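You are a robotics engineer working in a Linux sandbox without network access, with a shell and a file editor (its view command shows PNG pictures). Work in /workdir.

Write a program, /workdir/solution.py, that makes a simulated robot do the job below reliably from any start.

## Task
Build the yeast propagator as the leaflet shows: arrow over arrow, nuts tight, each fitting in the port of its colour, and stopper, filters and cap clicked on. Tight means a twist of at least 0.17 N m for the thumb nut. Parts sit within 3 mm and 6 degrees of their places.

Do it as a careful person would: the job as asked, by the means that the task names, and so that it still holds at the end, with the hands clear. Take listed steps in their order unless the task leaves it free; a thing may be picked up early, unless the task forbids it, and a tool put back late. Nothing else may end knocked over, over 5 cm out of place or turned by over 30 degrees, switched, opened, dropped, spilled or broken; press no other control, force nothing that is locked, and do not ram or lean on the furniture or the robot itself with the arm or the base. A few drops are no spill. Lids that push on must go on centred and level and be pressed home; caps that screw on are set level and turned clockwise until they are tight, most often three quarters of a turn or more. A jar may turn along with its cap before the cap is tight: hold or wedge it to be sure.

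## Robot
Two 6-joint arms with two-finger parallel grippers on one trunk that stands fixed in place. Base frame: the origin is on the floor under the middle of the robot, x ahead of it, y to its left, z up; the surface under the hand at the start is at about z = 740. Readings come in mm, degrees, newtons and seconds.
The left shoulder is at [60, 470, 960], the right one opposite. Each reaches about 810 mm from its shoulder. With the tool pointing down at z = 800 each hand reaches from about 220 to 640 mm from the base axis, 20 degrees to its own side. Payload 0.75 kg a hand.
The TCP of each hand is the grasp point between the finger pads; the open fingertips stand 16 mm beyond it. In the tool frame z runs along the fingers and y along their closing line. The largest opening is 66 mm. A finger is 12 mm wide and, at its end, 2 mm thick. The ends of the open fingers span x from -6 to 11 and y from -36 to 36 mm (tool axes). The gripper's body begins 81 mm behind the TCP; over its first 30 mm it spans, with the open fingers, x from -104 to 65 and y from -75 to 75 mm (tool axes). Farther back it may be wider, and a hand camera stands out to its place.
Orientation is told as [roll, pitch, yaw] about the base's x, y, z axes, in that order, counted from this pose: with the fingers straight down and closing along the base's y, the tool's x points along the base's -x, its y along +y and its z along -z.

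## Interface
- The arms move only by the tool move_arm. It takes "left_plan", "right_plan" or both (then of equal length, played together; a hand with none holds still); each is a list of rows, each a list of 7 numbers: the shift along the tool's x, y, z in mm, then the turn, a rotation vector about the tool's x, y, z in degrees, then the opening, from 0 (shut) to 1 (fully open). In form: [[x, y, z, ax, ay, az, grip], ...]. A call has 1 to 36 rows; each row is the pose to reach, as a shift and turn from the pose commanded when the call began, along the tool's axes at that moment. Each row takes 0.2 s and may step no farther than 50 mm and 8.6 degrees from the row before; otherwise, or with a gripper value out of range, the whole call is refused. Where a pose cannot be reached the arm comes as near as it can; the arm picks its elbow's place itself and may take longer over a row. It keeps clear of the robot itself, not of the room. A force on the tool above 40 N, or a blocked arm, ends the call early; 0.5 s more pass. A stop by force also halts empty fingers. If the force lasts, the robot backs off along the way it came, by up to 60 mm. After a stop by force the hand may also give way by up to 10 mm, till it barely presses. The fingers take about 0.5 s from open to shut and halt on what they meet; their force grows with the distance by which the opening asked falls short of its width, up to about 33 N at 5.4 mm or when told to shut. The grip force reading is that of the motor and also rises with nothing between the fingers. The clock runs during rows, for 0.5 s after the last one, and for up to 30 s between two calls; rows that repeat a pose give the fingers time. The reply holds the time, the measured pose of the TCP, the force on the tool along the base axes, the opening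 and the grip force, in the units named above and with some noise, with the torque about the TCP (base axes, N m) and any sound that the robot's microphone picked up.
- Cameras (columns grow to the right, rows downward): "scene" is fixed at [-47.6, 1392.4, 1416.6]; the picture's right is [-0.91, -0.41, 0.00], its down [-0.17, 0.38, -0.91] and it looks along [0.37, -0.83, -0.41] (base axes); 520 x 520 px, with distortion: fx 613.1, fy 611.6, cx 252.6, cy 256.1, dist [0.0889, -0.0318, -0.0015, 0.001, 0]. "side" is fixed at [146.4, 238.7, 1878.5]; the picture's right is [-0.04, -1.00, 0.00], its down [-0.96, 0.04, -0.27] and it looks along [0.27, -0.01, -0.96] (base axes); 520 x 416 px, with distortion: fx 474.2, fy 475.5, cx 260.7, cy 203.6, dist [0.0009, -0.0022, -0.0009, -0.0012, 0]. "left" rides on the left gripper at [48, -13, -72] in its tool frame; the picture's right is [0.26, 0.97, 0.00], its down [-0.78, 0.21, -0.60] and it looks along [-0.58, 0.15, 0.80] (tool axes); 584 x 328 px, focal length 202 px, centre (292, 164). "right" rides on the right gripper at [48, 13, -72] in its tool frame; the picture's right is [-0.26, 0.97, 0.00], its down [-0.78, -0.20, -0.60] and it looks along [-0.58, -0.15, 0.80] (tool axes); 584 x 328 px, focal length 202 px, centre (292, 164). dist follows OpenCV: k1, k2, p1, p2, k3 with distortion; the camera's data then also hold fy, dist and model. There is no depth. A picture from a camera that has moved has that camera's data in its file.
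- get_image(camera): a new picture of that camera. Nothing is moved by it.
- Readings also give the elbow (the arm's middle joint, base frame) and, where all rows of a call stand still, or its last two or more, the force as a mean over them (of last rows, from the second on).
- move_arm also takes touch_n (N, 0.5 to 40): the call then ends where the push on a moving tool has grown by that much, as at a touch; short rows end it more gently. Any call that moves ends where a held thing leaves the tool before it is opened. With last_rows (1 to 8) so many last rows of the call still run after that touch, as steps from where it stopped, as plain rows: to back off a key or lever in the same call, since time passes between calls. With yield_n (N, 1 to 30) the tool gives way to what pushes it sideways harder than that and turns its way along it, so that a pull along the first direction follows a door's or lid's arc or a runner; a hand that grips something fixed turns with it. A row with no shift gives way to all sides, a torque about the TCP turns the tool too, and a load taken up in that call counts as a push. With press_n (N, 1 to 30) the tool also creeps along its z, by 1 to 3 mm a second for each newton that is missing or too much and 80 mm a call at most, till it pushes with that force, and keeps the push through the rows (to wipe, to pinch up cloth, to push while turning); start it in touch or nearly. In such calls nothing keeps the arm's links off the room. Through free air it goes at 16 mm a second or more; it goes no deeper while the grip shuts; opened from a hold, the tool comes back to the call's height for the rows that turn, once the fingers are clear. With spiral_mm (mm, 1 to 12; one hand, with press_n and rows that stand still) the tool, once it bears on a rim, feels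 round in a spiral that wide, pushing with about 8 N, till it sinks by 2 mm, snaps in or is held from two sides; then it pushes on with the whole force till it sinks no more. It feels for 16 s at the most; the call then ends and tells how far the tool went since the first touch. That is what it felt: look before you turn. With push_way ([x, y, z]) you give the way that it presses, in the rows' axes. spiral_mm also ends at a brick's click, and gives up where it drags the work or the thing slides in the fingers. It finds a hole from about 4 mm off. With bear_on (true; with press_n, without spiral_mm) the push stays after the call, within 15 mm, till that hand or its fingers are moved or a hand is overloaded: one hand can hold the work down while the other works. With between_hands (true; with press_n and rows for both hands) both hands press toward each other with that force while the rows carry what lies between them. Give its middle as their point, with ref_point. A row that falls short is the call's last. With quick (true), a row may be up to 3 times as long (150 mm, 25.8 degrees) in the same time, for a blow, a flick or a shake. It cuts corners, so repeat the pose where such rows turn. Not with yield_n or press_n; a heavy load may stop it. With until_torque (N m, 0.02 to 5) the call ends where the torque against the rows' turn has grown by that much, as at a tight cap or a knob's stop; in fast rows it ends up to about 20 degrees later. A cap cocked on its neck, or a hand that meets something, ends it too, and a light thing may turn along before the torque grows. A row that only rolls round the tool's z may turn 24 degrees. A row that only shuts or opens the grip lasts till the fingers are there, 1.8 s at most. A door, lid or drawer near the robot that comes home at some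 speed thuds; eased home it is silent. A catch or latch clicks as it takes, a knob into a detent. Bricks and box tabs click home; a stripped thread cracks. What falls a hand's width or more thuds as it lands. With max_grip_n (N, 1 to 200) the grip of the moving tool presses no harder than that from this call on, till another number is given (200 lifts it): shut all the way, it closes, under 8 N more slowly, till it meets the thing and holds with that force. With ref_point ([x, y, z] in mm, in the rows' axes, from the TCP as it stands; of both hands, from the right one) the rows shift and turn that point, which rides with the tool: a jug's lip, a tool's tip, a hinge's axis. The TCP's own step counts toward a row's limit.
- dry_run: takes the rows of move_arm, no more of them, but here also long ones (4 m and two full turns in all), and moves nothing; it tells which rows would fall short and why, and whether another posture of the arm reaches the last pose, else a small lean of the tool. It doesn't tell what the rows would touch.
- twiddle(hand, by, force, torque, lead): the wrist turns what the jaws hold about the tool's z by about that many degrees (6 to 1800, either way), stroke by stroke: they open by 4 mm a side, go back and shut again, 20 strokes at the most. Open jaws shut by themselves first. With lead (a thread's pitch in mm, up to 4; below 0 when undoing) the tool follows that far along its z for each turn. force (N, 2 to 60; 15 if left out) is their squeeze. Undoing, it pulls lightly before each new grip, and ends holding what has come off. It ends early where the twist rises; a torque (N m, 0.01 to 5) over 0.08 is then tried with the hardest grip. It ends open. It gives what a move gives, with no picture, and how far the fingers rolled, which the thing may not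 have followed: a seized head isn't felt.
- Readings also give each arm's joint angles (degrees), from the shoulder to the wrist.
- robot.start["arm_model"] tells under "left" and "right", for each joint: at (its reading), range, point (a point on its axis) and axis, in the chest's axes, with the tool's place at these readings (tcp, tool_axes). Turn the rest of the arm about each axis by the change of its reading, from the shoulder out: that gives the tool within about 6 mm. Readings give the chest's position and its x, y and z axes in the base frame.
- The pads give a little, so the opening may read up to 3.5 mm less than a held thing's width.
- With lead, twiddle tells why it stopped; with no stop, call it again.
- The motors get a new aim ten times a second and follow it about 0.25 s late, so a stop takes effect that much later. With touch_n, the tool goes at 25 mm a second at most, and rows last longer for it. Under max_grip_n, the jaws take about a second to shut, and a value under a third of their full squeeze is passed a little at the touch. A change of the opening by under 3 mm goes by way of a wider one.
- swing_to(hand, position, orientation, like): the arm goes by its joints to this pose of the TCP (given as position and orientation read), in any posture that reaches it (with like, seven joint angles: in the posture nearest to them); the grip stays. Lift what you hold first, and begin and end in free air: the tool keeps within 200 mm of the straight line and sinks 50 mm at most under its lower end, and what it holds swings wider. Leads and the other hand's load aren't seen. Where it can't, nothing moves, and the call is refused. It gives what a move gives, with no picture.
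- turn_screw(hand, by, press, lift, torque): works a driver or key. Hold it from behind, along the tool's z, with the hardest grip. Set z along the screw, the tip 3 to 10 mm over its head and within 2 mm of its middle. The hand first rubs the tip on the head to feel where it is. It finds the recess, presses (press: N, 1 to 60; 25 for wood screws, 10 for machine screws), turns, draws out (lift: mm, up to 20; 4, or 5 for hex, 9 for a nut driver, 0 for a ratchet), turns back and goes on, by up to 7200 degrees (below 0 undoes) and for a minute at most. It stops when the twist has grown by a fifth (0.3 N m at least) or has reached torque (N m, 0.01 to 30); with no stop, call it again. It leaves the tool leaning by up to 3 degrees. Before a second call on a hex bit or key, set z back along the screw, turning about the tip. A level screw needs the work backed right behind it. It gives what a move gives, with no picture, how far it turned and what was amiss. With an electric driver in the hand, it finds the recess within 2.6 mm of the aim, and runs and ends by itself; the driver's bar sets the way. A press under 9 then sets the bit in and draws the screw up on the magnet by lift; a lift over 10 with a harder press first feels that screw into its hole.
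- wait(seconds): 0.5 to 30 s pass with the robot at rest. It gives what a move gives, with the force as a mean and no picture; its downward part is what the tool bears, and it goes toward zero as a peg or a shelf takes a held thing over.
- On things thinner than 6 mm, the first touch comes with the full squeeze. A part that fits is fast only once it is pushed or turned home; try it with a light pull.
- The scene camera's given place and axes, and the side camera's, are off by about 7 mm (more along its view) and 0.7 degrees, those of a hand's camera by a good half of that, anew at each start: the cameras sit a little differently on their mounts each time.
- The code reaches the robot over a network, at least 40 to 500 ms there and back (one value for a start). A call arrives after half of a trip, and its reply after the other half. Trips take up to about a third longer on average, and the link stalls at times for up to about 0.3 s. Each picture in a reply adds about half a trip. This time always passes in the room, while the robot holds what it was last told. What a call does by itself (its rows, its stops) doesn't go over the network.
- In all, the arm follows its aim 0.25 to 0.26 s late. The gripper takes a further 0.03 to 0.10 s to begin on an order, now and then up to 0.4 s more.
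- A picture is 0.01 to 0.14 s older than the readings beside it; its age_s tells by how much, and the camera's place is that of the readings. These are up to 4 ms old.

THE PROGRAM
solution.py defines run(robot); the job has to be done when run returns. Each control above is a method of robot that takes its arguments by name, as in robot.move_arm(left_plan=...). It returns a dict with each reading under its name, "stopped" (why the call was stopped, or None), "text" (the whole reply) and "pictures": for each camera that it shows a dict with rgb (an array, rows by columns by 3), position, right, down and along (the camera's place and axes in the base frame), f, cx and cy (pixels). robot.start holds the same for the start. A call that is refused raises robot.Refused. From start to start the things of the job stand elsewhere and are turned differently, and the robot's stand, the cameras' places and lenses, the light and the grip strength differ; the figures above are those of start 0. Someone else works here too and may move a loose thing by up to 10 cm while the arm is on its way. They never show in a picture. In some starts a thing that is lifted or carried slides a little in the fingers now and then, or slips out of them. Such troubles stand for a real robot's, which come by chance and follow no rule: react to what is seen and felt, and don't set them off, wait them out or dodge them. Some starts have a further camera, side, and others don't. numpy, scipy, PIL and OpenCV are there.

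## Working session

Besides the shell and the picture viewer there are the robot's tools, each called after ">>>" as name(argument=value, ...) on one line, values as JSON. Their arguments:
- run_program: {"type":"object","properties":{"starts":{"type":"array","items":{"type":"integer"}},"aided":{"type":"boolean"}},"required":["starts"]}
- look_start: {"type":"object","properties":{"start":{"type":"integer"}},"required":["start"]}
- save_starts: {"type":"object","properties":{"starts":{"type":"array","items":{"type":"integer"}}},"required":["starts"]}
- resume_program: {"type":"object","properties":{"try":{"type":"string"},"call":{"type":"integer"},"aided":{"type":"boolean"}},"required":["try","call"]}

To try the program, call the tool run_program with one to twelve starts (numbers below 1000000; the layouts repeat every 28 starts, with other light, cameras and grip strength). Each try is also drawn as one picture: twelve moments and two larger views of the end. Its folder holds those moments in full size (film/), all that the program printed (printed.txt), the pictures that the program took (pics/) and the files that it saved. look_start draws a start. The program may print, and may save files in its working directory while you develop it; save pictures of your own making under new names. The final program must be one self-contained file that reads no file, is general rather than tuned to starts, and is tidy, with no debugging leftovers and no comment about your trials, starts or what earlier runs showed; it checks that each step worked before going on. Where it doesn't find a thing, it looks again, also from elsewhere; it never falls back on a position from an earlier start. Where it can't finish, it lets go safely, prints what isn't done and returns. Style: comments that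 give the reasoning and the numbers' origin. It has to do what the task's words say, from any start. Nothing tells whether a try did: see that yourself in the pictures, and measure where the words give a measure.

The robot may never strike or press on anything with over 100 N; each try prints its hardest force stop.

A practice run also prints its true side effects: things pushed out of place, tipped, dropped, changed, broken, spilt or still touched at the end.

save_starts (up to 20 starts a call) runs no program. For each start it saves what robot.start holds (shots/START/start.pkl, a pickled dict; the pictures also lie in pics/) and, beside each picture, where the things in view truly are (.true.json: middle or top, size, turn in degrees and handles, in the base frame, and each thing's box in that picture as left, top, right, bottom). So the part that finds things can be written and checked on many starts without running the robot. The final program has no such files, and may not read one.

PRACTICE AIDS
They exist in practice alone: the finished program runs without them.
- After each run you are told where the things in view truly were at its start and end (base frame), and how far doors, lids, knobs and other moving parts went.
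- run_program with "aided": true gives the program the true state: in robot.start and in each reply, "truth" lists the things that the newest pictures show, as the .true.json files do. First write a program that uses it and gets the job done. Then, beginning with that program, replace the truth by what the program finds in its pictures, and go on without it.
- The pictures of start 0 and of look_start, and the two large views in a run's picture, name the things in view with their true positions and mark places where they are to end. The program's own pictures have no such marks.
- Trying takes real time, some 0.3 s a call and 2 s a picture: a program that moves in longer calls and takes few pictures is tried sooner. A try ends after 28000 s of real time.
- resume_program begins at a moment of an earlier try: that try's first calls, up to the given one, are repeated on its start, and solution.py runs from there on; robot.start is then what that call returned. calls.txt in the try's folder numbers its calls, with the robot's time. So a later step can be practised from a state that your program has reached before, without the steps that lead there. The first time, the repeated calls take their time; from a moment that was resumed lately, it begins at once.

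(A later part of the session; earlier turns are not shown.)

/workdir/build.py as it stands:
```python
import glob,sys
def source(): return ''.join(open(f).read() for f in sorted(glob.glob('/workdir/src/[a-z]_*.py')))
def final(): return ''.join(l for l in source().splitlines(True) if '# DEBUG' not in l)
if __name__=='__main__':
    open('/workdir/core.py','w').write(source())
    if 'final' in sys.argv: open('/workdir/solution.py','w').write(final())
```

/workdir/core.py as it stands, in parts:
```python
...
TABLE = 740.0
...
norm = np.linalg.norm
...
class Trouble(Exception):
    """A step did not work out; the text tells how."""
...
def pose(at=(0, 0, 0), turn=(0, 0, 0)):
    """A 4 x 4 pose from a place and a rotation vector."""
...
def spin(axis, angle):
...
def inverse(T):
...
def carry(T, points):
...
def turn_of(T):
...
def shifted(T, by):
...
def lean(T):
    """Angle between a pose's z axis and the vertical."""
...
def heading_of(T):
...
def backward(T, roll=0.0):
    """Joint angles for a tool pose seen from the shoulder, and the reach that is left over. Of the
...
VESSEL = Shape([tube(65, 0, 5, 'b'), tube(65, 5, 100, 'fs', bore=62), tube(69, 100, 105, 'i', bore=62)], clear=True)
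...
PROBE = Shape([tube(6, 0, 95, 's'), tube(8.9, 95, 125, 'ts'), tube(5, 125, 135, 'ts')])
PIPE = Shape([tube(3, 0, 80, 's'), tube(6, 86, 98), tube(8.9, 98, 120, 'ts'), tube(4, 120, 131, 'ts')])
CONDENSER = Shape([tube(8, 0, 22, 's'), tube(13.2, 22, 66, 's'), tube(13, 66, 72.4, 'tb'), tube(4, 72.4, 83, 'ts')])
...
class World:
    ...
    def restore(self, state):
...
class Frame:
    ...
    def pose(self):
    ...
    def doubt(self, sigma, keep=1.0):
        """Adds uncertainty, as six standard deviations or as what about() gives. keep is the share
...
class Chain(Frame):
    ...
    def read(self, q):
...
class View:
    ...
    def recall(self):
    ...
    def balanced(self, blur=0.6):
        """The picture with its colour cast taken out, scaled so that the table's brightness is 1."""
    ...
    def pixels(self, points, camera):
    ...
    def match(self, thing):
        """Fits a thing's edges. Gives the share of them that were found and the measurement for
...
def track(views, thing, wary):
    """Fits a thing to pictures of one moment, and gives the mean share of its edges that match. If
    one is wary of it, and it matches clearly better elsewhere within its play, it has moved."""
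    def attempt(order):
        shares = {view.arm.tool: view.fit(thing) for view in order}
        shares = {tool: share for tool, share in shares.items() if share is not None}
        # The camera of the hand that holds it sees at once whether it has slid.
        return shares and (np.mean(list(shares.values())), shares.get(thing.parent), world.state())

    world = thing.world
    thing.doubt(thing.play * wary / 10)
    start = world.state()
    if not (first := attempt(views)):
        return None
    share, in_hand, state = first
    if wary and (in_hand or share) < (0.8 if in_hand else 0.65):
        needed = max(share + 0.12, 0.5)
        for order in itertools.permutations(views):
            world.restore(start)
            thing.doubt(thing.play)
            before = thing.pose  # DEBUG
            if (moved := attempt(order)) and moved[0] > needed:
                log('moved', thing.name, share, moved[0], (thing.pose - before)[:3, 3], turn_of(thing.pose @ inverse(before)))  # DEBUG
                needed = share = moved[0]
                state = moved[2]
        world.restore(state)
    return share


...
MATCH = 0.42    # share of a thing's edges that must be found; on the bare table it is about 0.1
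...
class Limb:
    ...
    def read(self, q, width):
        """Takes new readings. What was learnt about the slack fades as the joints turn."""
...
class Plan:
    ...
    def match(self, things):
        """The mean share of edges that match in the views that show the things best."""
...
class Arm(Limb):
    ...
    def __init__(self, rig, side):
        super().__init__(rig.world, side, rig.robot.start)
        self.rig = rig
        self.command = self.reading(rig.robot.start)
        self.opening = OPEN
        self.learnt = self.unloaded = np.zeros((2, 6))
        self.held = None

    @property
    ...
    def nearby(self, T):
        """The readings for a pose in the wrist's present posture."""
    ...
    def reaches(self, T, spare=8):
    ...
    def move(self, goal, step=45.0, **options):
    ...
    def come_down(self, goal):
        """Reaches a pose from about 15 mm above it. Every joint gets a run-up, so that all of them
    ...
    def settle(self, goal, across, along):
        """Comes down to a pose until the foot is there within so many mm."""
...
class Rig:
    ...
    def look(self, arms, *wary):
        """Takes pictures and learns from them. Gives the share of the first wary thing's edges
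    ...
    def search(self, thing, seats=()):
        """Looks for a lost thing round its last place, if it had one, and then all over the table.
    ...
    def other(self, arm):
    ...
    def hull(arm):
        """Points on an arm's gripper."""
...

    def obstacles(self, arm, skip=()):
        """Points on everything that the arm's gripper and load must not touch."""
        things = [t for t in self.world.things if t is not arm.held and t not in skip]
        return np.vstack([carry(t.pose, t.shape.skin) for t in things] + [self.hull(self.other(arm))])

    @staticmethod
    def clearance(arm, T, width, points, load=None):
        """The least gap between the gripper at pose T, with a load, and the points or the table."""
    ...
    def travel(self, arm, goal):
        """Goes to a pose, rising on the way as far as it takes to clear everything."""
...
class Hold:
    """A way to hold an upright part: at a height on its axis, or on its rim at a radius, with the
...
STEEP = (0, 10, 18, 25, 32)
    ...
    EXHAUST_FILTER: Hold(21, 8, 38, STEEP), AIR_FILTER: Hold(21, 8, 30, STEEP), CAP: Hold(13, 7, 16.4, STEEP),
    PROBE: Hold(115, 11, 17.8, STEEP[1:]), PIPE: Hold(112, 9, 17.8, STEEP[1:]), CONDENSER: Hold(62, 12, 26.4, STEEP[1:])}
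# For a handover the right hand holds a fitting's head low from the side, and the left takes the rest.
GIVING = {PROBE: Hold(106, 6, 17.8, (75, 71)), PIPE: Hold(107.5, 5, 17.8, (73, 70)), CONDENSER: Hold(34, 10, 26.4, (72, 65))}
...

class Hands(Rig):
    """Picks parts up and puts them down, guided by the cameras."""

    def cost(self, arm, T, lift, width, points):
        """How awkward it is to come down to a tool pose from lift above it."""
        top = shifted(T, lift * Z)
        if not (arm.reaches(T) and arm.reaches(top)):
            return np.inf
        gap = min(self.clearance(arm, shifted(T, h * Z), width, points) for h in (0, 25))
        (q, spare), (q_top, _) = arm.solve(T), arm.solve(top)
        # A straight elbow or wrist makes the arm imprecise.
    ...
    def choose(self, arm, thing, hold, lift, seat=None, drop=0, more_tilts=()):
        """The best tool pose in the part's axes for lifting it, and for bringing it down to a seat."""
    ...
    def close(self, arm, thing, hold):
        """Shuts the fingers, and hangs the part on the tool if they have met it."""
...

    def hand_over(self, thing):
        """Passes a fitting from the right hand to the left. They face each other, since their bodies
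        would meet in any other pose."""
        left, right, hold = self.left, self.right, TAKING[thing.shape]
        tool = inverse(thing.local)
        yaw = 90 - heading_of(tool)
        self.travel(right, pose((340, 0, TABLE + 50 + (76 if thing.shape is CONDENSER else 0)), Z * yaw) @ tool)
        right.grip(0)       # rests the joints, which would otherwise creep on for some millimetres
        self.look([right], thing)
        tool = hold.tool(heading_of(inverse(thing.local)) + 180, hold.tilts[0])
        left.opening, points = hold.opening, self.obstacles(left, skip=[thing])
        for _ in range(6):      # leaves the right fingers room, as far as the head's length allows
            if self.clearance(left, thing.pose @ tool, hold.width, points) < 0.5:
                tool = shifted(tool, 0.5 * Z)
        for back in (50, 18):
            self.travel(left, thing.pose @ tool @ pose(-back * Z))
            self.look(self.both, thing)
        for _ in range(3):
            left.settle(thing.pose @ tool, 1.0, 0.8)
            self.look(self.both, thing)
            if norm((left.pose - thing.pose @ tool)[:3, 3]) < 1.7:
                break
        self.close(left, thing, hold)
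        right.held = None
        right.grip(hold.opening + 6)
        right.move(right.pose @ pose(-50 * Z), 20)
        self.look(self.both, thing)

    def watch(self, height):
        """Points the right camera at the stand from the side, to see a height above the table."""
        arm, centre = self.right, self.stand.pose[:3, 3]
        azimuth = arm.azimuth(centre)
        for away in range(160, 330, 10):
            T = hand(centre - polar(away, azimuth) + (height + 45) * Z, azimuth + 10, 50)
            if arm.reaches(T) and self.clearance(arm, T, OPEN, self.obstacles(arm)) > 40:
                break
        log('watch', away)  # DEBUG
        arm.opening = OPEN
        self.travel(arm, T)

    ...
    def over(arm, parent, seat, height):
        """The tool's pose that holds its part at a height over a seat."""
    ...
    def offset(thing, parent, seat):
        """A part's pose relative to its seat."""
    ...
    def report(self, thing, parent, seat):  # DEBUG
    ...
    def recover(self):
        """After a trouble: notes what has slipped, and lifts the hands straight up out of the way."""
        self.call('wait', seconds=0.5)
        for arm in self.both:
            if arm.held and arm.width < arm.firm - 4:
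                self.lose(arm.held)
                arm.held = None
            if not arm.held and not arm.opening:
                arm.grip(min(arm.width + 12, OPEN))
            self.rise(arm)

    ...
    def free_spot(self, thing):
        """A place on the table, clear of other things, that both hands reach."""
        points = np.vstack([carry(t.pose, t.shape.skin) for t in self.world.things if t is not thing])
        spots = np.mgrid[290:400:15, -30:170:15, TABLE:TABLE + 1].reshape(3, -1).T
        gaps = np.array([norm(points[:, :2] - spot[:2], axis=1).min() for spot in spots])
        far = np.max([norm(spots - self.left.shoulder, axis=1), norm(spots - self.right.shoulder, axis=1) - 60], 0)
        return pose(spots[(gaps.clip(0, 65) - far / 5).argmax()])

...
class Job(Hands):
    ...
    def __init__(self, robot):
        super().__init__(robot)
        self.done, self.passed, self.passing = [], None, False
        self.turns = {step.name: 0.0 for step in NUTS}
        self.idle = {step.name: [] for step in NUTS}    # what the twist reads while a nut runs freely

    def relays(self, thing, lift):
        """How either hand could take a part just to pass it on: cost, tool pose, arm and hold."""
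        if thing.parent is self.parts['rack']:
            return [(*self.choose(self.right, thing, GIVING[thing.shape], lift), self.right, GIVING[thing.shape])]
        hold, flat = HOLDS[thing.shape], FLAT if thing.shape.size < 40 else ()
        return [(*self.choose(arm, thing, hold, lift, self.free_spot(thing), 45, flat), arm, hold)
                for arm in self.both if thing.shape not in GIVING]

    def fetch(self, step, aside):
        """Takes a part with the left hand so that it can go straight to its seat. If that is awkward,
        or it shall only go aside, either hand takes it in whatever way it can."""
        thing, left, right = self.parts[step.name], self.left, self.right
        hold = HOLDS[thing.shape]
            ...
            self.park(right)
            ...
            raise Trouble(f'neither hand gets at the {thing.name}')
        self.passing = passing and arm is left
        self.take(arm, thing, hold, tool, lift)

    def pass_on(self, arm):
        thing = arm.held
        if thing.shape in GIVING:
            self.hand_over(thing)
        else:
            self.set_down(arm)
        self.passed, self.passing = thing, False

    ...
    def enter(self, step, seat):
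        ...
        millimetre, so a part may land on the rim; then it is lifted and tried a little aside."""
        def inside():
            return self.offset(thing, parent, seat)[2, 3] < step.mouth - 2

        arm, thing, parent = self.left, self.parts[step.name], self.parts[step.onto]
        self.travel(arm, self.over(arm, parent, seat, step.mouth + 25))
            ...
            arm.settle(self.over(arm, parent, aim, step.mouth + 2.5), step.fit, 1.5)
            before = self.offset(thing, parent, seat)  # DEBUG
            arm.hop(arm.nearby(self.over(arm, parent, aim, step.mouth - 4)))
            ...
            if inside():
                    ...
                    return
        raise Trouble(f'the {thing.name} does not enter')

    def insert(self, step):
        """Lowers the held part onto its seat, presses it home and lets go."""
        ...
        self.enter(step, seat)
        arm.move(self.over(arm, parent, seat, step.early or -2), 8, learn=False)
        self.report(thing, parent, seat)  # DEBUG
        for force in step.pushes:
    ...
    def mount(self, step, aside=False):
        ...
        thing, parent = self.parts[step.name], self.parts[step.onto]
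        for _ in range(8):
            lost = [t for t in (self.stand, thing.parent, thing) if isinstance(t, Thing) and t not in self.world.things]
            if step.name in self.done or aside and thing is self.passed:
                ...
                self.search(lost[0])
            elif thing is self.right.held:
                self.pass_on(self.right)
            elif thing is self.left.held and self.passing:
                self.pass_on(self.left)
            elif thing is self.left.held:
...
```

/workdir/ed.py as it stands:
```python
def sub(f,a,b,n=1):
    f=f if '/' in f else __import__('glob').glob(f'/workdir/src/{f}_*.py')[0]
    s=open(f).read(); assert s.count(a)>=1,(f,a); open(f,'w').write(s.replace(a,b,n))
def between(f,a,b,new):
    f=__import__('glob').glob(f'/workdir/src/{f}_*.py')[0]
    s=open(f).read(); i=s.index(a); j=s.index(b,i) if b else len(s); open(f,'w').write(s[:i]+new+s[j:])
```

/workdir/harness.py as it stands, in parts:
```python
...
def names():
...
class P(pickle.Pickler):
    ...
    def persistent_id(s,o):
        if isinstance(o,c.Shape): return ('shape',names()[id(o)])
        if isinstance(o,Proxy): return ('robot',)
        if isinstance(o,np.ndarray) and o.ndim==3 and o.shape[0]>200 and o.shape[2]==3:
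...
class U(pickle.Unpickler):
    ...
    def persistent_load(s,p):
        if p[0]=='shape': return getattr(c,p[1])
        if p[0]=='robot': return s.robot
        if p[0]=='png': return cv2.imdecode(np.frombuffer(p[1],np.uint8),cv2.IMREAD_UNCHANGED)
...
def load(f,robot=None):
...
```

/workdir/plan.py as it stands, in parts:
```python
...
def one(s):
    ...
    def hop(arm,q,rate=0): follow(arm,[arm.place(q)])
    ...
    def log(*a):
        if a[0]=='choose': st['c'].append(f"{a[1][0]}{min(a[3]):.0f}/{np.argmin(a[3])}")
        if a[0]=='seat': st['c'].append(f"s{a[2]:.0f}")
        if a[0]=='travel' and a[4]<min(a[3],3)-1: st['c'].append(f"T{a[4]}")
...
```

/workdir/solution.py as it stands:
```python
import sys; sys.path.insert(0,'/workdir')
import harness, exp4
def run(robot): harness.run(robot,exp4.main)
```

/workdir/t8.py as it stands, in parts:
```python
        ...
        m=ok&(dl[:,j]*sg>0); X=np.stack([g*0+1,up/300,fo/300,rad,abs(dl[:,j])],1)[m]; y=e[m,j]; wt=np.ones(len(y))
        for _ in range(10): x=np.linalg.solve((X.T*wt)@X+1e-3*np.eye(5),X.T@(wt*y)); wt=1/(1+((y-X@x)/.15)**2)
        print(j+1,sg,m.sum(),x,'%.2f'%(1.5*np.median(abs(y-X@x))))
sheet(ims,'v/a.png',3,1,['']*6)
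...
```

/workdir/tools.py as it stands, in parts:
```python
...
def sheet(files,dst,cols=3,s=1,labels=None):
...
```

View /workdir/v/a.png

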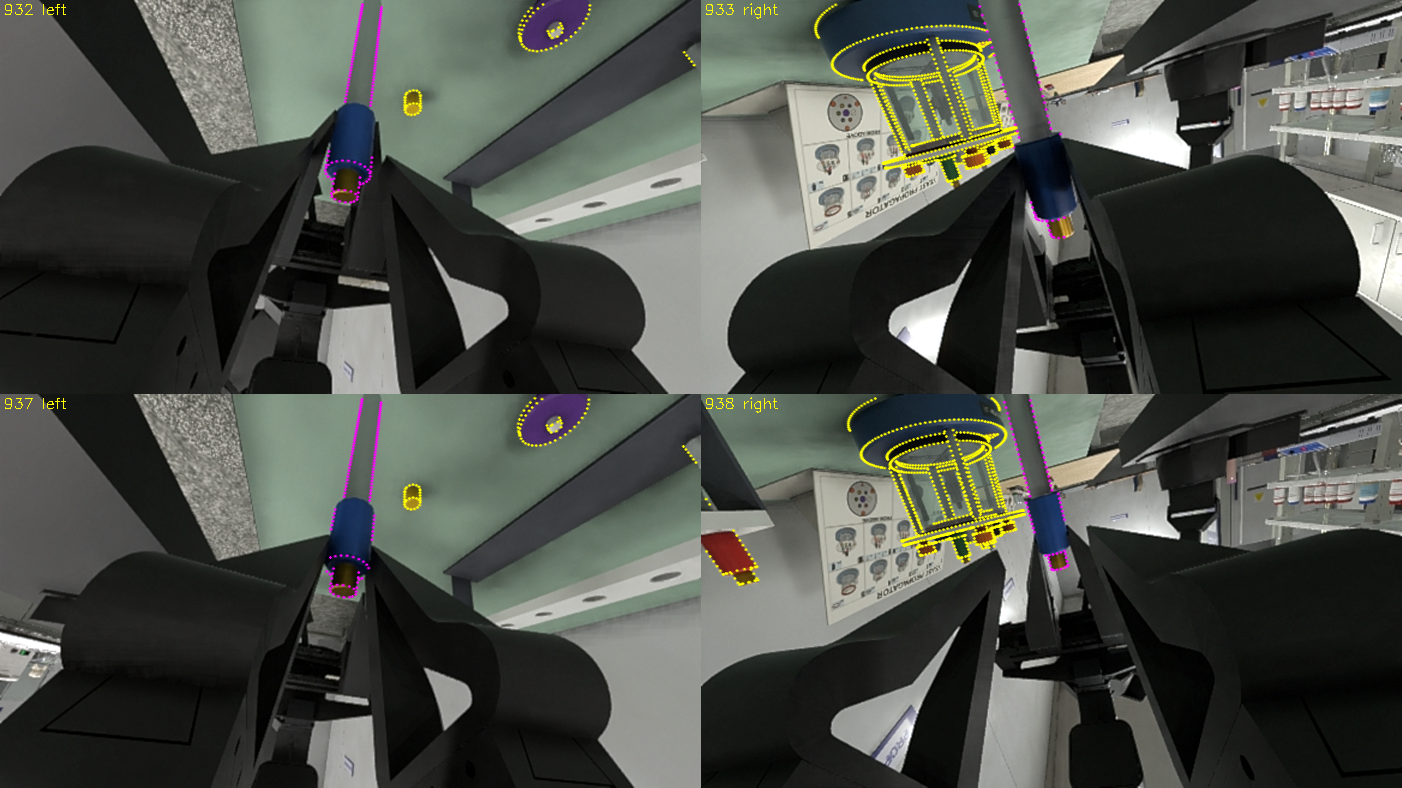

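```bash
cd /workdir && cat > t30.py <<'E'
import glob,re,pickle,numpy as np,harness,core as c
from scipy.spatial.transform import Rotation as R
np.set_printoptions(precision=2,suppress=True,linewidth=200)
sg=np.array([-1,1,0,1,-1,1,-1]); rows=[]
def rd(o):
    T=c.pose(o['left_position']); T[:3,:3]=R.from_euler('xyz',o['left_orientation'],degrees=True).as_matrix(); return T@c.DOWN
sh=np.array([60,470,960.])
def jq(T,o): return c.backward(c.shifted(T,-sh),o['left_joint angles'][4]*-1)[0]
for d in sorted(glob.glob('runs/039*')):
    calls={n:(name,kw,o) for n,name,kw,o in pickle.load(open(d+'/calls.pkl','rb'))}
    L=open(d+'/log.txt').read().split('\n')
    for i,l in enumerate(L):
        m=re.match(r' *(\d+) PECK (.*) (\d+) \[(.*?)\] (\S+)',l)
        if not m: continue
        n=int(m.group(1)); 
        if calls[n][0]!='swing_to' or calls[n-1][0]!='swing_to': continue
        off=np.array(m.group(4).split(),float); p=re.search(r'off \[(.*?)\]',L[i-1]); 
        if not p: continue
        before=np.array(p.group(1).split(),float)
        o0,o1=calls[n-1][2],calls[n][2]; q0,q1=jq(rd(o0),o0),jq(rd(o1),o1); qm=jq(rd(calls[n-2][2]),calls[n-2][2])
        want=jq(c.shifted(rd(o0),-before-6.5*c.Z),o0)-q0
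        rows.append((m.group(2),int(m.group(3)),float(m.group(5)),before,off,want,q1-q0,np.sign(q0-qm)))
ok=[r for r in rows if r[1]<2]
print(len(rows),len(ok))
for nm in sorted({r[0].split()[-1] if not r[0][-1].isdigit() else r[0].split()[0] for r in ok}):
    s=[r for r in ok if nm in r[0]]; print(nm,len(s),'before',np.sqrt(np.mean([r[3][:2]**2 for r in s],0)),'after',np.sqrt(np.mean([r[4]**2 for r in s],0)),'in',np.mean([r[2]<-2 for r in s]).round(2))
s=[r for r in ok if r[2]<-2]
W=np.array([r[5] for r in s]); G=np.array([r[6] for r in s]); S=np.array([r[7] for r in s])
for j in range(6):
    out=[]
    for a,b in ((-9,-.6),(-.6,-.27),(-.23,-.08),(-.08,.08),(.08,.23),(.27,.6),(.6,9)):
        k=(W[:,j]*S[:,j]>a)&(W[:,j]*S[:,j]<b); e=((G-W)*S)[k,j]
        out.append(f'{k.sum():3d} {e.mean():5.2f}±{e.std():.2f}' if k.sum()>2 else ' '*14)
    print(j,'|'.join(out))
E
python t30.py
```

```text
233 226
cage 14 before [0.23 0.25] after [0.57 0.51] in 0.86
cap 12 before [0.28 0.22] after [0.55 0.39] in 0.83
condenser 9 before [0.25 0.44] after [0.32 0.3 ] in 1.0
filter 20 before [0.2  0.28] after [0.33 0.4 ] in 0.9
gasket 12 before [0.38 0.25] after [0.4 0.4] in 0.92
impeller 23 before [0.15 0.33] after [0.47 0.6 ] in 0.96
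nut 40 before [0.25 0.24] after [0.46 0.44] in 0.75
pipe 28 before [0.32 0.37] after [0.69 0.92] in 0.68
plate 13 before [0.23 0.33] after [0.34 0.38] in 0.85
probe 31 before [0.35 0.37] after [0.47 0.39] in 0.9
stopper 12 before [0.2  0.31] after [0.32 0.36] in 1.0
vessel 12 before [0.28 0.35] after [0.59 0.5 ] in 1.0
0               |              |              |178  0.02±0.05| 14 -0.01±0.09|              |              
1               |              |  4  0.25±0.07| 13  0.22±0.13| 46 -0.07±0.12|107  0.05±0.17|  6 -0.02±0.06
2               |              |              |              |              | 38 -0.05±0.26|155  0.02±0.29
3               |              |              |158  0.08±0.16| 29 -0.00±0.24|  3  0.16±0.19|              
4               |              |              |              |              |              |193 -0.01±0.34
5               |              |  3  0.19±0.10|127  0.06±0.21| 47 -0.00±0.35|  9  0.16±0.38|              
```

```bash
cd /workdir && ls runs/039_start46/snap | tail -12 | tr '\n' ' '; ./lg 039_start46 942 962 | cut -c1-120 | grep -v " off "; cat > t31.py <<'E'
import sys,harness,numpy as np,cv2,glob
import core as c
from tools import sheet
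f=sorted(glob.glob('runs/039_start46/snap/09[4-9]*.pkl'))[0]; print(f)
rig,vs=harness.load(f); ims=[]
for v in vs:
    v.recall(); p=v.pixels(np.array([455,57,748.]),v.arm.camera.pose); print(p)
    im=(v.balanced(0.2)[...,::-1]*130).clip(0,255).astype(np.uint8)
    ims.append(cv2.resize(cv2.getRectSubPix(im,(170,170),tuple(map(float,p))),None,fx=2.5,fy=2.5,interpolation=cv2.INTER_CUBIC))
sheet(ims,'v/a.png',3,1,['']*len(ims))
E
python t31.py
```

```text
ck0718.pkl ck0729.pkl ck0750.pkl ck0771.pkl ck0787.pkl ck0805.pkl ck0828.pkl ck0844.pkl ck0868.pkl ck0892.pkl ck0906.pkl ck0938.pkl  943 travel right 0 20 50
 947 travel left 0 20 47
 949 travel left 0 20 50
 951 travel left 0 20 50
 953 travel left 0 20 50
 955 travel left 0 20 50
 957 travel left 0 20 50
 959 travel left 0 20 50
 961 travel left 0 20 50
runs/039_start46/snap/0953.pkl
[255.2  130.45]
[225.76  86.39]
[252.37  32.16]
```

View /workdir/v/a.png

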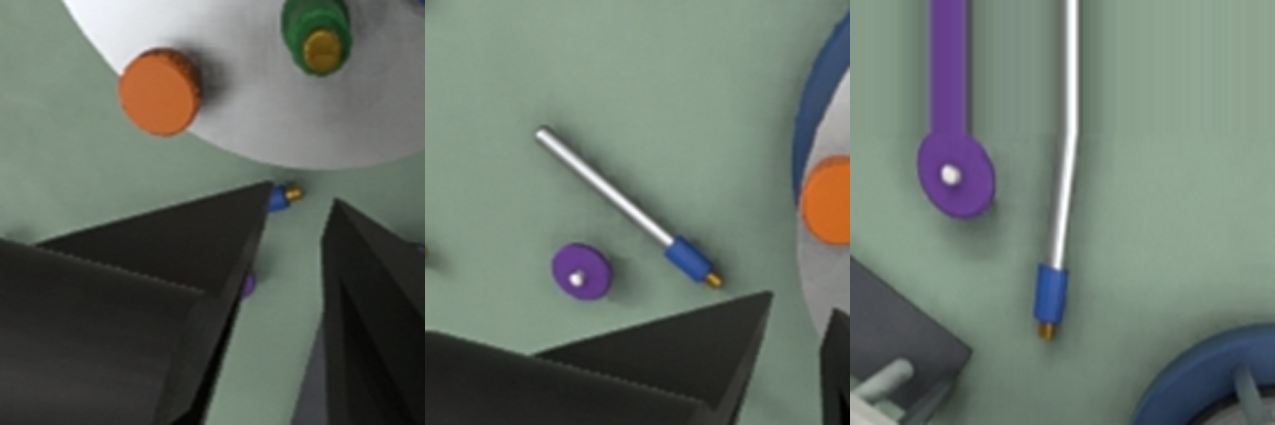

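```bash
cd /workdir && rm -rf src_old3 && cp -r src src_old3 && python cl.py 039_start46 939 941 left | cut -c1-260; cat > e1.py <<'E'
from ed import *
sub('c','''        needed = max(share + 0.12, 0.5)
        for order in itertools.permutations(views):
            world.restore(start)
            thing.doubt(thing.play)
            before = thing.pose  # DEBUG
            if (moved := attempt(order)) and moved[0] > needed:
''','''        needed = max(share + 0.12, 0.5)
        # In the fingers it may slide by more than its play: down by its weight, or up by a push.
        slides = (0, -7, 7, -14, 14) if any(arm.tool is thing.parent for arm in world.arms) else (0,)
        for slide, order in itertools.product(slides, itertools.permutations(views)):
            world.restore(start)
            before = thing.pose  # DEBUG
            thing.local = thing.local @ pose(slide * thing.pose[2, :3])
            thing.doubt(thing.play)
            if (moved := attempt(order)) and moved[0] > needed + abs(slide) / 150:
''')
between('h','# For a handover the right','\n\nclass Hands','''# The grips by which a fitting gets from the rack to the left hand, by turns right and left. A head
# is too short for two good grips, so the hands first pass a slender fitting to and fro by its shaft.
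CHAINS = {
    PROBE: (Hold(106, 6, 17.8, (75, 71)), Hold(32, 7, 12, (62,)), Hold(70, 7, 12, (75,)), Hold(115, 11, 17.8, (28,))),
    PIPE: (Hold(107.5, 5, 17.8, (73, 70)), Hold(30, 7, 6, (62,)), Hold(66, 7, 6, (75,)), Hold(112, 9, 17.8, (28,))),
    CONDENSER: (Hold(34, 10, 26.4, (72, 65)), Hold(62, 12, 26.4, (28,)))}
''')
between('h','    def hand_over(','    def watch(','''    def hand_over(self, giver):
        """Passes a fitting on to the next grip of its chain. The hands face each other, since their
        bodies would meet in any other pose."""
        thing, taker, chain = giver.held, self.other(giver), CHAINS[giver.held.shape]
        hold, grip = chain[chain.index(giver.hold) + 1], inverse(thing.local)
        heading = 90 if giver is self.right else -90
        place = pose((340, 0, TABLE + 156 - chain[-2].height), Z * (heading - heading_of(grip)))
        if norm(carry(place @ grip, thing.local[:3, 3]) - thing.pose[:3, 3]) > 15 or lean(thing.pose) > 3:
            self.travel(giver, place @ grip)
            giver.grip(0)       # rests the joints, which would otherwise creep on for some millimetres
            self.look([giver], thing)
        tool = hold.tool(heading_of(inverse(thing.local)) + 180, hold.tilts[0])
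        for _ in range(6):      # keeps off the other fingers, should the part have slid in them
            if self.clearance(taker, thing.pose @ tool, hold.width, self.hull(giver)) < 3:
                tool = shifted(tool, 2 * Z)
        taker.opening, taker.passing = hold.opening, hold is not chain[-1]
        self.travel(taker, thing.pose @ tool @ pose(-32 * Z))
        self.look(self.both, thing)
        for _ in range(3):
            taker.settle(thing.pose @ tool, 1.6, 2.5)
            self.look(self.both, thing)
            if norm((taker.pose - thing.pose @ tool)[:3, 3]) < 3:
                break
        self.close(taker, thing, hold)
        giver.held = None
        giver.grip(giver.hold.opening + 6)
        giver.move(giver.pose @ pose(-50 * Z), 20)
        self.look(self.both, thing)

''')
sub('h','arm.width < arm.firm - 4','arm.width < arm.firm - 3')
sub('f','        self.held = None\n','''        self.held = self.hold = None    # the part in the fingers, and how they hold it
        self.firm = 0.0                 # the opening at which they have met it
        self.passing = False            # whether they hold it only to pass it on
''')
sub('i','self.done, self.passed, self.passing = [], None, False','self.done, self.passed = [], None')
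sub('i','''            return [(*self.choose(self.right, thing, GIVING[thing.shape], lift), self.right, GIVING[thing.shape])]
''','''            hold = CHAINS[thing.shape][0]
            return [(*self.choose(self.right, thing, hold, lift), self.right, hold)]
''')
sub('i','thing.shape not in GIVING]','thing.shape not in CHAINS]')
sub('i','        self.passing = passing and arm is left\n','        arm.passing = passing\n')
sub('i','''        if thing.shape in GIVING:
            self.hand_over(thing)
''','''        if thing.shape in CHAINS:
            self.hand_over(arm)
''')
sub('i','self.passed, self.passing = thing, False','self.passed = thing')
sub('i','''            elif thing is self.right.held:
                self.pass_on(self.right)
            elif thing is self.left.held and self.passing:
''','''            elif thing is self.right.held:
                self.pass_on(self.right)
            elif thing is self.left.held and self.left.passing:
''')
sub('i','        for _ in range(8):\n            lost','        for _ in range(10):\n            lost')
between('i','        def inside():','        arm, thing, parent = self.left','''        def inside(depth):
            """Whether the part is in by half of depth, and not just tipped with one side on the rim."""
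            off = self.offset(thing, parent, seat)
            sole = carry(off, thing.shape.skin[thing.shape.skin[:, 2] < 1])
            return max(off[2, 3], sole[:, 2].max() - 1) < step.mouth - depth / 2

        def dips(depth):
            arm.hop(arm.nearby(self.over(arm, parent, aim, step.mouth - depth)))
            log('PECK' if depth < 5 else 'DIP', thing.name, touches, (thing.pose - parent.pose @ seat)[:2, 3], self.offset(thing, parent, seat)[2, 3] - step.mouth, 'lean', lean(self.offset(thing, parent, seat)), 'F', self.reply['left_wrist_force'][2])  # DEBUG
            # The readings alone do not tell if it has slid up in the fingers instead.
            return inside(depth) and self.look(self.both, thing) > MATCH and inside(depth)

''')
between('i','            before = self.offset(thing, parent, seat)  # DEBUG',"        raise Trouble(f'the {thing.name} does not enter')",'''            if dips(4) and (step.mouth - step.early < 30 or dips(14)):
                return
''')
sub('i','''        arm.move(self.over(arm, parent, seat, step.early or -2), 8, learn=False)
''','''        if step.pushes:
            arm.move(self.over(arm, parent, seat, -2), 8, learn=False)
        else:       # a loose part goes down in hops that correct each other, so as to end in the middle
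            start, end = self.offset(thing, parent, seat)[2, 3], step.early or -1.5
            for height in np.linspace(start, end, 2 + int((start - end) / 20))[1:]:
                arm.hop(arm.nearby(self.over(arm, parent, seat, height)), 0.5)
        for _ in range(4 * (thing.shape is VESSEL)):    # its play adds to that of all that sits in it
            self.report(thing, parent, seat)  # DEBUG
            if norm(self.offset(thing, parent, seat)[:2, 3]) > 0.7:
                arm.come_down(self.over(arm, parent, seat, -0.5))
''')
E
python e1.py && python build.py && sed -n 70,100p plan.py
```

```text
939 move_arm left 21 [ 122.7  194.1 -238.1  -24.    -0.5  -43.6    0. ] -> [486.4, 146.8, 1100.3] [-3.2, -28.0, -53.5] [32.5, 19.2, 0.0, 60.8, 13.2, 75.2, -22.5] 0.0 [-6.8, 2.0, -3.3] stopped in row 15 (left hand): the held thing left the tool; the commanded p
941 move_arm left 3 [ -5.3  -0.5 -12.2  -0.4  -1.5   0.3   0.2] -> [487.7, 147.0, 1105.1] [-3.6, -28.6, -53.3] [32.1, 19.3, 0.0, 59.9, 13.8, 75.6, -22.6] 12.3 [-1.6, 0.5, -3.0] 
            for a in job.both: a.held=None; a.read(a.solve(PARKED[a.side])[0],OPEN)
            st['thing'].attach(job.parts[step.onto],spread(),job.parts[step.onto].pose@step.seat); continue
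        bad=st['gap']<-.5 or st['spare']<5 or any(x[0] in 's' and float(x[1:].split('/')[0])>12 for x in st['c']) or st['used']>10
        out.append(('!' if bad else '')+step.name[:5]+':'+','.join(st['c'])+(f" gap{st['gap']:.0f} sp{st['spare']:.0f}" if bad else ''))
    return f"{s} t{time.time()-t0:.0f} rows{st['n']} "+' '.join(o for o in out if VERB or o[0]=='!')
VERB='-v' in sys.argv; HARD='-h' in sys.argv; SEED=100*('-s' in sys.argv)
if __name__=='__main__':
    from multiprocessing import Pool
    S=[int(a) for a in sys.argv[1:] if a[0]!='-'] or range(28)
    for r in Pool(2).imap(one,S): print(r,flush=True)
```

```bash
cd /workdir && python - <<'E'
import glob,re,collections
S=collections.defaultdict(list)
for d in sorted(glob.glob('runs/03[789]*')):
    L=open(d+'/log.txt').read().split('\n')
    for i,l in enumerate(L):
        m=re.match(r' *(\d+) PECK (.*) (\d+) \[(.*?)\] (\S+)',l)
        if m and float(m.group(5))<-2:
            for k in L[i+1:i+5]:
                q=re.search(r'look lr.* '+m.group(2)+r':(\S+)',k)
                if q: S[m.group(2)].append(float(q.group(1))); break
for k,v in S.items(): print(k,sorted(v)[:4],len(v))
E
time python plan.py 0 1 2 3 4 5 6 7 8 9 10 11 12 13 14 15 16 17 18 19 20 21 22 23 24 25 26 27 2>&1 | cut -c1-420
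```

```text
vessel [0.59, 0.6, 0.6, 0.64] 24
baffle cage [0.66, 0.74, 0.77, 0.77] 24
impeller 1 [0.65, 0.69, 0.75, 0.75] 22
impeller 2 [0.67, 0.71, 0.74, 0.74] 23
gasket [0.79, 0.81, 0.82, 0.83] 23
head plate [0.8, 0.85, 0.85, 0.87] 21
sample pipe [0.74, 0.77, 0.78, 0.8] 21
air pipe [0.76, 0.78, 0.79, 0.79] 17
temperature probe [0.75, 0.75, 0.81, 0.84] 18
oxygen probe [0.81, 0.84, 0.86, 0.86] 17
acidity probe [0.72, 0.76, 0.76, 0.78] 17
condenser [0.69, 0.69, 0.71, 0.73] 16
nut 1 [0.67, 0.68, 0.68, 0.69] 18
nut 2 [0.66, 0.68, 0.7, 0.72] 18
nut 3 [0.56, 0.58, 0.64, 0.67] 18
stopper [0.71, 0.75, 0.75, 0.76] 19
cap [0.52, 0.56, 0.69, 0.78] 17
air filter [0.65, 0.66, 0.67, 0.67] 14
exhaust filter [0.72, 0.79, 0.8, 0.81] 14
0 t29 rows4540 
1 t27 rows4107 !tempe:linf/0,r12/1,<r12t71>,s2 gap2 sp9
2 t26 rows5140 
3 t28 rows4424 
4 t27 rows4335 
5 t28 rows4623 !acidi:linf/0,r13/1,<r13t71>,s2 gap2 sp26
6 t29 rows4517 
7 t31 rows5330 !sampl:linf/0,r5/1,<r5t70>,@hop/come_down l [340.   7. 881.] -1 head plate,@hop/come_down l [340.   7. 867.] -7 head plate,s6 gap-7 sp57 !air p:linf/0,r4/0,<r4t73>,@hop/come_down l [340.   7. 881.] -1 head plate,@hop/come_down l [340.   7. 867.] -7 head plate,s6 gap-7 sp57 !tempe:linf/0,r3/0,<r3t75>,@hop/come_down l [340.   7. 879.] -3 head plate,@hop/come_down l [340.   7. 865.] -7 head plate,@move/ha
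8 t27 rows5113 
9 t28 rows5059 !sampl:linf/0,r5/1,<r4t70>,@hop/come_down l [340.   7. 881.] -1 head plate,@hop/come_down l [340.   7. 867.] -7 head plate,s6 gap-7 sp57 !air p:linf/0,r5/0,<r5t73>,@hop/come_down l [340.   7. 881.] -1 head plate,@hop/come_down l [340.   7. 867.] -7 head plate,s6 gap-7 sp57 !tempe:linf/0,r3/0,<r3t75>,@hop/come_down l [340.   7. 879.] -3 head plate,@hop/come_down l [340.   7. 865.] -7 head plate,@move/ha
10 t30 rows5046 !sampl:linf/0,r5/1,<r5t70>,@hop/come_down l [340.   7. 881.] -1 head plate,@hop/come_down l [340.   7. 867.] -7 head plate,s6 gap-7 sp57 !air p:linf/0,r4/1,<r4t70>,@hop/come_down l [340.   7. 881.] -1 head plate,@hop/come_down l [340.   7. 867.] -7 head plate,s6 gap-7 sp57 !tempe:linf/0,r3/0,<r3t75>,@hop/come_down l [340.   7. 879.] -3 head plate,@hop/come_down l [340.   7. 865.] -7 head plate,@move/h
11 t28 rows4566 
12 t30 rows4645 
13 t30 rows5195 !sampl:linf/0,r5/1,<r5t70>,@hop/come_down l [340.   7. 881.] -1 head plate,@hop/come_down l [340.   7. 867.] -7 head plate,s6 gap-7 sp57 !air p:linf/0,r5/1,<r4t70>,@hop/come_down l [340.   7. 881.] -1 head plate,@hop/come_down l [340.   7. 867.] -7 head plate,s6 gap-7 sp57 !tempe:linf/0,r3/0,<r3t75>,@hop/come_down l [340.   7. 879.] -3 head plate,@hop/come_down l [340.   7. 865.] -7 head plate,@move/h
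14 t30 rows4742 
15 t30 rows4246 
16 t31 rows4477 
17 t32 rows4687 
18 t31 rows4614 
19 t33 rows5311 !sampl:linf/0,r5/1,<r4t70>,@hop/come_down l [340.   7. 881.] -1 head plate,@hop/come_down l [340.   7. 867.] -7 head plate,s6 gap-7 sp57 !air p:linf/0,r6/0,<r6t73>,@hop/come_down l [340.   7. 881.] -1 head plate,@hop/come_down l [340.   7. 867.] -7 head plate,s6 gap-7 sp57 !tempe:linf/0,r3/0,<r3t75>,@hop/come_down l [340.   7. 879.] -3 head plate,@hop/come_down l [340.   7. 865.] -7 head plate,@move/h
20 t27 rows4317 
21 t32 rows4593 !boxed ['air filter']
22 t29 rows3982 !tempe:linf/0,r11/1,<r11t71>,s1 gap2 sp13
23 t29 rows4443 
24 t28 rows4520 
25 t32 rows5314 !sampl:linf/0,r4/1,<r4t70>,@hop/come_down l [340.   7. 881.] -1 head plate,@hop/come_down l [340.   7. 867.] -7 head plate,s6 gap-7 sp57 !air p:linf/0,r4/1,<r4t70>,@hop/come_down l [340.   7. 881.] -1 head plate,@hop/come_down l [340.   7. 867.] -7 head plate,s6 gap-7 sp57 !tempe:linf/0,r3/0,<r3t75>,@hop/come_down l [340.   7. 879.] -3 head plate,@hop/come_down l [340.   7. 865.] -7 head plate,@move/h
26 t29 rows5106 
27 t29 rows5190 !sampl:linf/0,r5/1,<r5t70>,@hop/come_down l [340.   7. 881.] -1 head plate,@hop/come_down l [340.   7. 867.] -7 head plate,s6 gap-7 sp57 !air p:linf/0,r5/0,<r5t73>,@hop/come_down l [340.   7. 881.] -1 head plate,@hop/come_down l [340.   7. 867.] -7 head plate,s6 gap-7 sp57 !tempe:linf/0,r3/0,<r3t75>,@hop/come_down l [340.   7. 879.] -3 head plate,@hop/come_down l [340.   7. 865.] -7 head plate,@move/h
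real	6m59.852s
user	13m33.090s
sys	0m2.155s
```

```bash
cd /workdir && cat > e2.py <<'E'
from ed import *
sub('h','''    def hand_over(self, giver):
''','''    def meeting_place(self, thing):
        """A low place where both hands have room for all the grips of a fitting's chain."""
        def merit(place):
            gaps = [30, thing.shape.gaps(carry(inverse(place), points)).min()]
            for hold, (arm, heading) in zip(chain, itertools.cycle([(self.right, 90), (self.left, -90)])):
                for T in (place @ hold.tool(heading, hold.tilts[0]) @ pose(-back * Z) for back in (0, 50)):
                    gaps.append(self.clearance(arm, T, hold.opening, points) if arm.reaches(T, 30) else -99)
            return min(gaps) - norm(place[:3, 3] - best) / 20

        chain, points = CHAINS[thing.shape], self.surroundings(thing)
        best = np.array([340, 0, TABLE + 156 - chain[-2].height])
        return max((pose(best + by) for by in itertools.product((0, -40), (0, -40, -80), (0, 40, 80, 120))), key=merit)

    def hand_over(self, giver):
''')
sub('h','''        heading = 90 if giver is self.right else -90
        place = pose((340, 0, TABLE + 156 - chain[-2].height), Z * (heading - heading_of(grip)))
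        if norm(carry(place @ grip, thing.local[:3, 3]) - thing.pose[:3, 3]) > 15 or lean(thing.pose) > 3:
            self.travel(giver, place @ grip)
''','''        goal = self.meeting_place(thing) @ spin(Z, (90 if giver is self.right else -90) - heading_of(grip)) @ grip
        log('meet', goal[:3, 3])  # DEBUG
        if norm((giver.pose - goal)[:3, 3]) > 15 or norm(turn_of(inverse(goal) @ giver.pose)) > 5:
            self.travel(giver, goal)
''')
sub('h','''        points = np.vstack([carry(t.pose, t.shape.skin) for t in self.world.things if t is not thing])
        spots''','''        points = self.surroundings(thing)
        spots''')
sub('g','''    def obstacles(self, arm, skip=()):
        """Points on everything that the arm's gripper and load must not touch."""
        things = [t for t in self.world.things if t is not arm.held and t not in skip]
        return np.vstack([carry(t.pose, t.shape.skin) for t in things] + [self.hull(self.other(arm))])
''','''    def surroundings(self, *skip):
        """Points on all known things but the given ones."""
        return np.vstack([carry(t.pose, t.shape.skin) for t in self.world.things if t not in skip])

    def obstacles(self, arm, skip=()):
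        """Points on everything that the arm's gripper and load must not touch."""
        return np.vstack([self.surroundings(arm.held, *skip), self.hull(self.other(arm))])
''')
sub('/workdir/plan.py',"        if a[0]=='seat':","        if a[0]=='meet': st['c'].append('m'+','.join(f'{x:.0f}' for x in a[1]))\n        if a[0]=='seat':")
E
python e2.py && python build.py && python plan.py -v 7 9 13 2 2>&1 | sed 's/.*\(.sampl:\)/\1/' | cut -c1-700
```

```text
 sampl:linf/0,r5/1,<r5t70>,m300,-9,984,m300,7,907,m300,-8,941,s6 air p:linf/0,r4/0,<r4t73>,m300,-10,984,m300,7,907,m300,-8,941,s6 tempe:linf/0,r3/0,<r3t75>,m300,-9,978,m300,7,905,m300,-8,941,s2 oxyge:linf/0,r4/0,<r4t75>,m300,-9,978,m300,7,905,m300,-8,941,s1 acidi:linf/0,r4/0,<r4t75>,m300,-9,978,m300,7,905,m300,-8,941,s2 conde:linf/0,r4/0,<r4t72>,m340,-5,901,s0 cap:linf/0,linf/0,r1/1,<r0t10>,s0,l3/0,<l0t0>,s3 air f:linf/0,linf/0,r0/0,<r0t0>,s0,l1/0,<l0t0>,s1 exhau:l102/4,l32/6,r3/3,<r0t25>,s0,l1/1,<l0t10>,s0
 sampl:linf/0,r5/1,<r4t70>,m300,-9,984,m300,7,907,m300,-8,941,s6 air p:linf/0,r5/0,<r5t73>,m300,-10,984,m300,7,907,m300,-8,941,s6 tempe:linf/0,r3/0,<r3t75>,m300,-9,978,m300,7,905,m300,-8,941,s2 oxyge:linf/0,r4/0,<r4t75>,m300,-9,978,m300,7,905,m300,-8,941,s1 acidi:linf/0,r3/0,<r3t75>,m300,-9,978,m300,7,905,m300,-8,941,s2 conde:linf/0,r3/0,<r3t72>,m340,-5,901,s0 cap:l19/4,l6/6,r2/2,<r0t18>,s0,l3/0,<l0t0>,s3 air f:linf/0,linf/0,r0/0,<r0t0>,s0,l1/0,<l0t0>,s1 exhau:linf/0,linf/0,r0/0,<r0t0>,s0,l1/1,<l0t10>,s0
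 sampl:linf/0,r5/1,<r5t70>,m300,-9,984,m300,7,907,m300,-8,941,s6 air p:linf/0,r5/1,<r4t70>,m300,-9,984,m300,7,907,m300,-8,941,s6 tempe:linf/0,r3/0,<r3t75>,m300,-9,978,m300,7,905,m300,-8,941,s2 oxyge:linf/0,r4/0,<r4t75>,m300,-9,978,m300,7,905,m300,-8,941,s1 acidi:linf/0,r5/0,<r5t75>,m300,-9,978,m300,7,905,m300,-8,941,s2 conde:linf/0,r4/0,<r4t72>,m340,-5,901,s0 cap:l9/4,l5/4,r2/1,<r1t10>,s0,l3/0,<l0t0>,s3 air f:linf/0,linf/0,r1/0,<r1t0>,s0,l1/0,<l0t0>,s1 exhau:l107/4,l45/6,r4/3,<r1t25>,s0,l1/1,<l0t10>,s0
 sampl:linf/0,r4/0,<r4t73>,m300,-10,944,m300,7,867,m300,-8,901,s6 air p:linf/0,r5/1,<r4t70>,m300,-9,944,m300,7,867,m300,-8,901,s6 tempe:linf/0,r3/0,<r3t75>,m300,-9,938,m300,7,865,m300,-8,901,s2 oxyge:linf/0,r4/1,<r3t71>,m300,-8,938,m300,7,865,m300,-8,901,s1 acidi:linf/0,r3/1,<r2t71>,m300,-8,938,m300,7,865,m300,-8,901,s2 conde:linf/0,r3/0,<r3t72>,m340,-5,901,s0 cap:l10/4,l5/5,r2/2,<r0t18>,s0,l4/0,<l0t0>,s4 air f:linf/0,l6/6,r0/0,<r0t0>,s0,l1/0,<l0t0>,s1 exhau:linf/0,linf/0,r0/0,<r0t0>,s0,l2/2,<l0t18>,s0
```

```bash
cd /workdir && python - <<'E'
from ed import *
sub('h','Hold(112, 9, 17.8, (28,))','Hold(113, 8, 17.8, (28,))')
sub('h','PIPE: Hold(112, 9, 17.8, STEEP[1:])','PIPE: Hold(113, 8, 17.8, STEEP[1:])')
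sub('/workdir/harness.py',"        if isinstance(o,Proxy)","""        if isinstance(o,c.Hold):
            for s_,ch in c.CHAINS.items():
                if o in ch: return ('hold',names()[id(s_)],ch.index(o))
        if isinstance(o,Proxy)""")
sub('/workdir/harness.py',"        if p[0]=='robot'","        if p[0]=='hold': return c.CHAINS[getattr(c,p[1])][p[2]]\n        if p[0]=='robot'")
E
python build.py; grep CHECKPOINT runs/039_start46/log.txt | tail -12 | cut -c1-60; tail -1 runs/039_start46/calls.txt; tail -1 runs/039_start46/log.txt; sed -n '716,719p;748,751p' runs/039_start46/calls.txt
cat > res.sh <<'E'
#!/bin/bash
# res.sh RUNDIR ck [module]
cat > /workdir/solution.py <<F
import sys; sys.path.insert(0,'/workdir')
import harness, ${3:-exp4}
def run(robot): harness.run(robot,${3:-exp4}.main,('$1',$2))
F
E
chmod +x res.sh
```

```text
 718 CHECKPOINT stopper t 1120.80 real 1766
 729 CHECKPOINT sample pipe t 1144.20 real 1778
 750 CHECKPOINT sample pipe t 1170.80 real 1800
 771 CHECKPOINT sample pipe t 1196.00 real 1824
 787 CHECKPOINT air pipe t 1223.40 real 1838
 805 CHECKPOINT air pipe t 1246.30 real 1857
 828 CHECKPOINT air pipe t 1274.00 real 1879
 844 CHECKPOINT temperature probe t 1301.20 real 1893
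 868 CHECKPOINT temperature probe t 1332.60 real 1917
 892 CHECKPOINT temperature probe t 1360.30 real 1945
 906 CHECKPOINT oxygen probe t 1386.10 real 1958
 938 CHECKPOINT oxygen probe t 1427.40 real 1993
1189 1950.4 s move_arm
1189 END t 1950.40 real 2319
716 1120.8 s move_arm
717 1120.9 s get_image
718 1121.1 s get_image
719 1125.9 s move_arm
748 1170.8 s move_arm
749 1170.9 s get_image
750 1171.0 s get_image
751 1176.4 s move_arm
```

```bash
cd /workdir && ./res.sh 039_start46 718; cat solution.py
```

```text
import sys; sys.path.insert(0,'/workdir')
import harness, exp4
def run(robot): harness.run(robot,exp4.main,('039_start46',718))
```

>>> resume_program(try="039_start46", call=718)

```text
start 46: the program ran to its end; ended at 1891 s after 607 calls; force stops 0; side effects: none; picture: runs/040_start46/film.png
truly, at the start (base frame, mm): propagator stand middle [500.0, 254.0, 821.0], turned -90.0 degrees; culture vessel middle [357.0, 444.0, 792.0], turned -86.0 degrees; baffle cage middle [347.0, 80.0, 782.0], turned -90.0 degrees; impeller middle [292.0, -54.0, 754.0], turned -76.0 degrees; impeller middle [324.0, -176.0, 754.0], turned -125.0 degrees; vessel gasket middle [347.0, 642.0, 746.0], turned -74.0 degrees; head plate middle [558.0, 516.0, 754.0], turned -86.0 degrees; acidity probe middle [589.0, 22.0, 820.0], turned -93.0 degrees; oxygen probe middle [586.0, -24.0, 820.0], turned -93.0 degrees; temperature probe middle [583.0, -70.0, 820.0], turned -93.0 degrees; air pipe middle [580.0, -116.0, 815.0], turned -93.0 degrees; sample pipe middle [578.0, -161.0, 815.0], turned -93.0 degrees; exhaust condenser middle [575.0, -207.0, 867.0], turned -93.0 degrees; thumb nut middle [405.0, -34.0, 752.0], turned 18.0 degrees;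 thumb nut middle [362.0, -93.0, 752.0], turned 26.0 degrees; thumb nut middle [433.0, -197.0, 752.0], turned -16.0 degrees
truly, at the end (base frame, mm): propagator stand middle [501.0, 254.0, 821.0], turned -90.0 degrees; culture vessel middle [501.0, 255.0, 826.0], turned -117.0 degrees; baffle cage middle [502.0, 255.0, 821.0], turned -92.0 degrees; impeller middle [502.0, 255.0, 833.0], turned -33.0 degrees; impeller middle [501.0, 255.0, 805.0], turned -92.0 degrees; vessel gasket middle [501.0, 253.0, 877.0], turned -134.0 degrees; head plate middle [501.0, 255.0, 897.0], turned -90.0 degrees; acidity probe middle [539.0, 276.0, 869.0], turned 60.0 degrees; oxygen probe middle [539.0, 233.0, 869.0], turned 20.0 degrees; temperature probe middle [502.0, 211.0, 869.0], turned 38.0 degrees; air pipe middle [501.0, 297.0, 864.0], turned 40.0 degrees; sample pipe middle [465.0, 233.0, 864.0], turned 60.0 degrees; exhaust condenser middle [501.0, 254.0, 930.0], turned 49.0 degrees; thumb nut middle [453.0, 322.0, 901.0], turned -2.0 degrees; thumb nut middle [453.0, 186.0, 901.0], turned 2.0 degrees; thumb nut middle [584.0, 254.0, 901.0], turned -19.0 degrees
built
```

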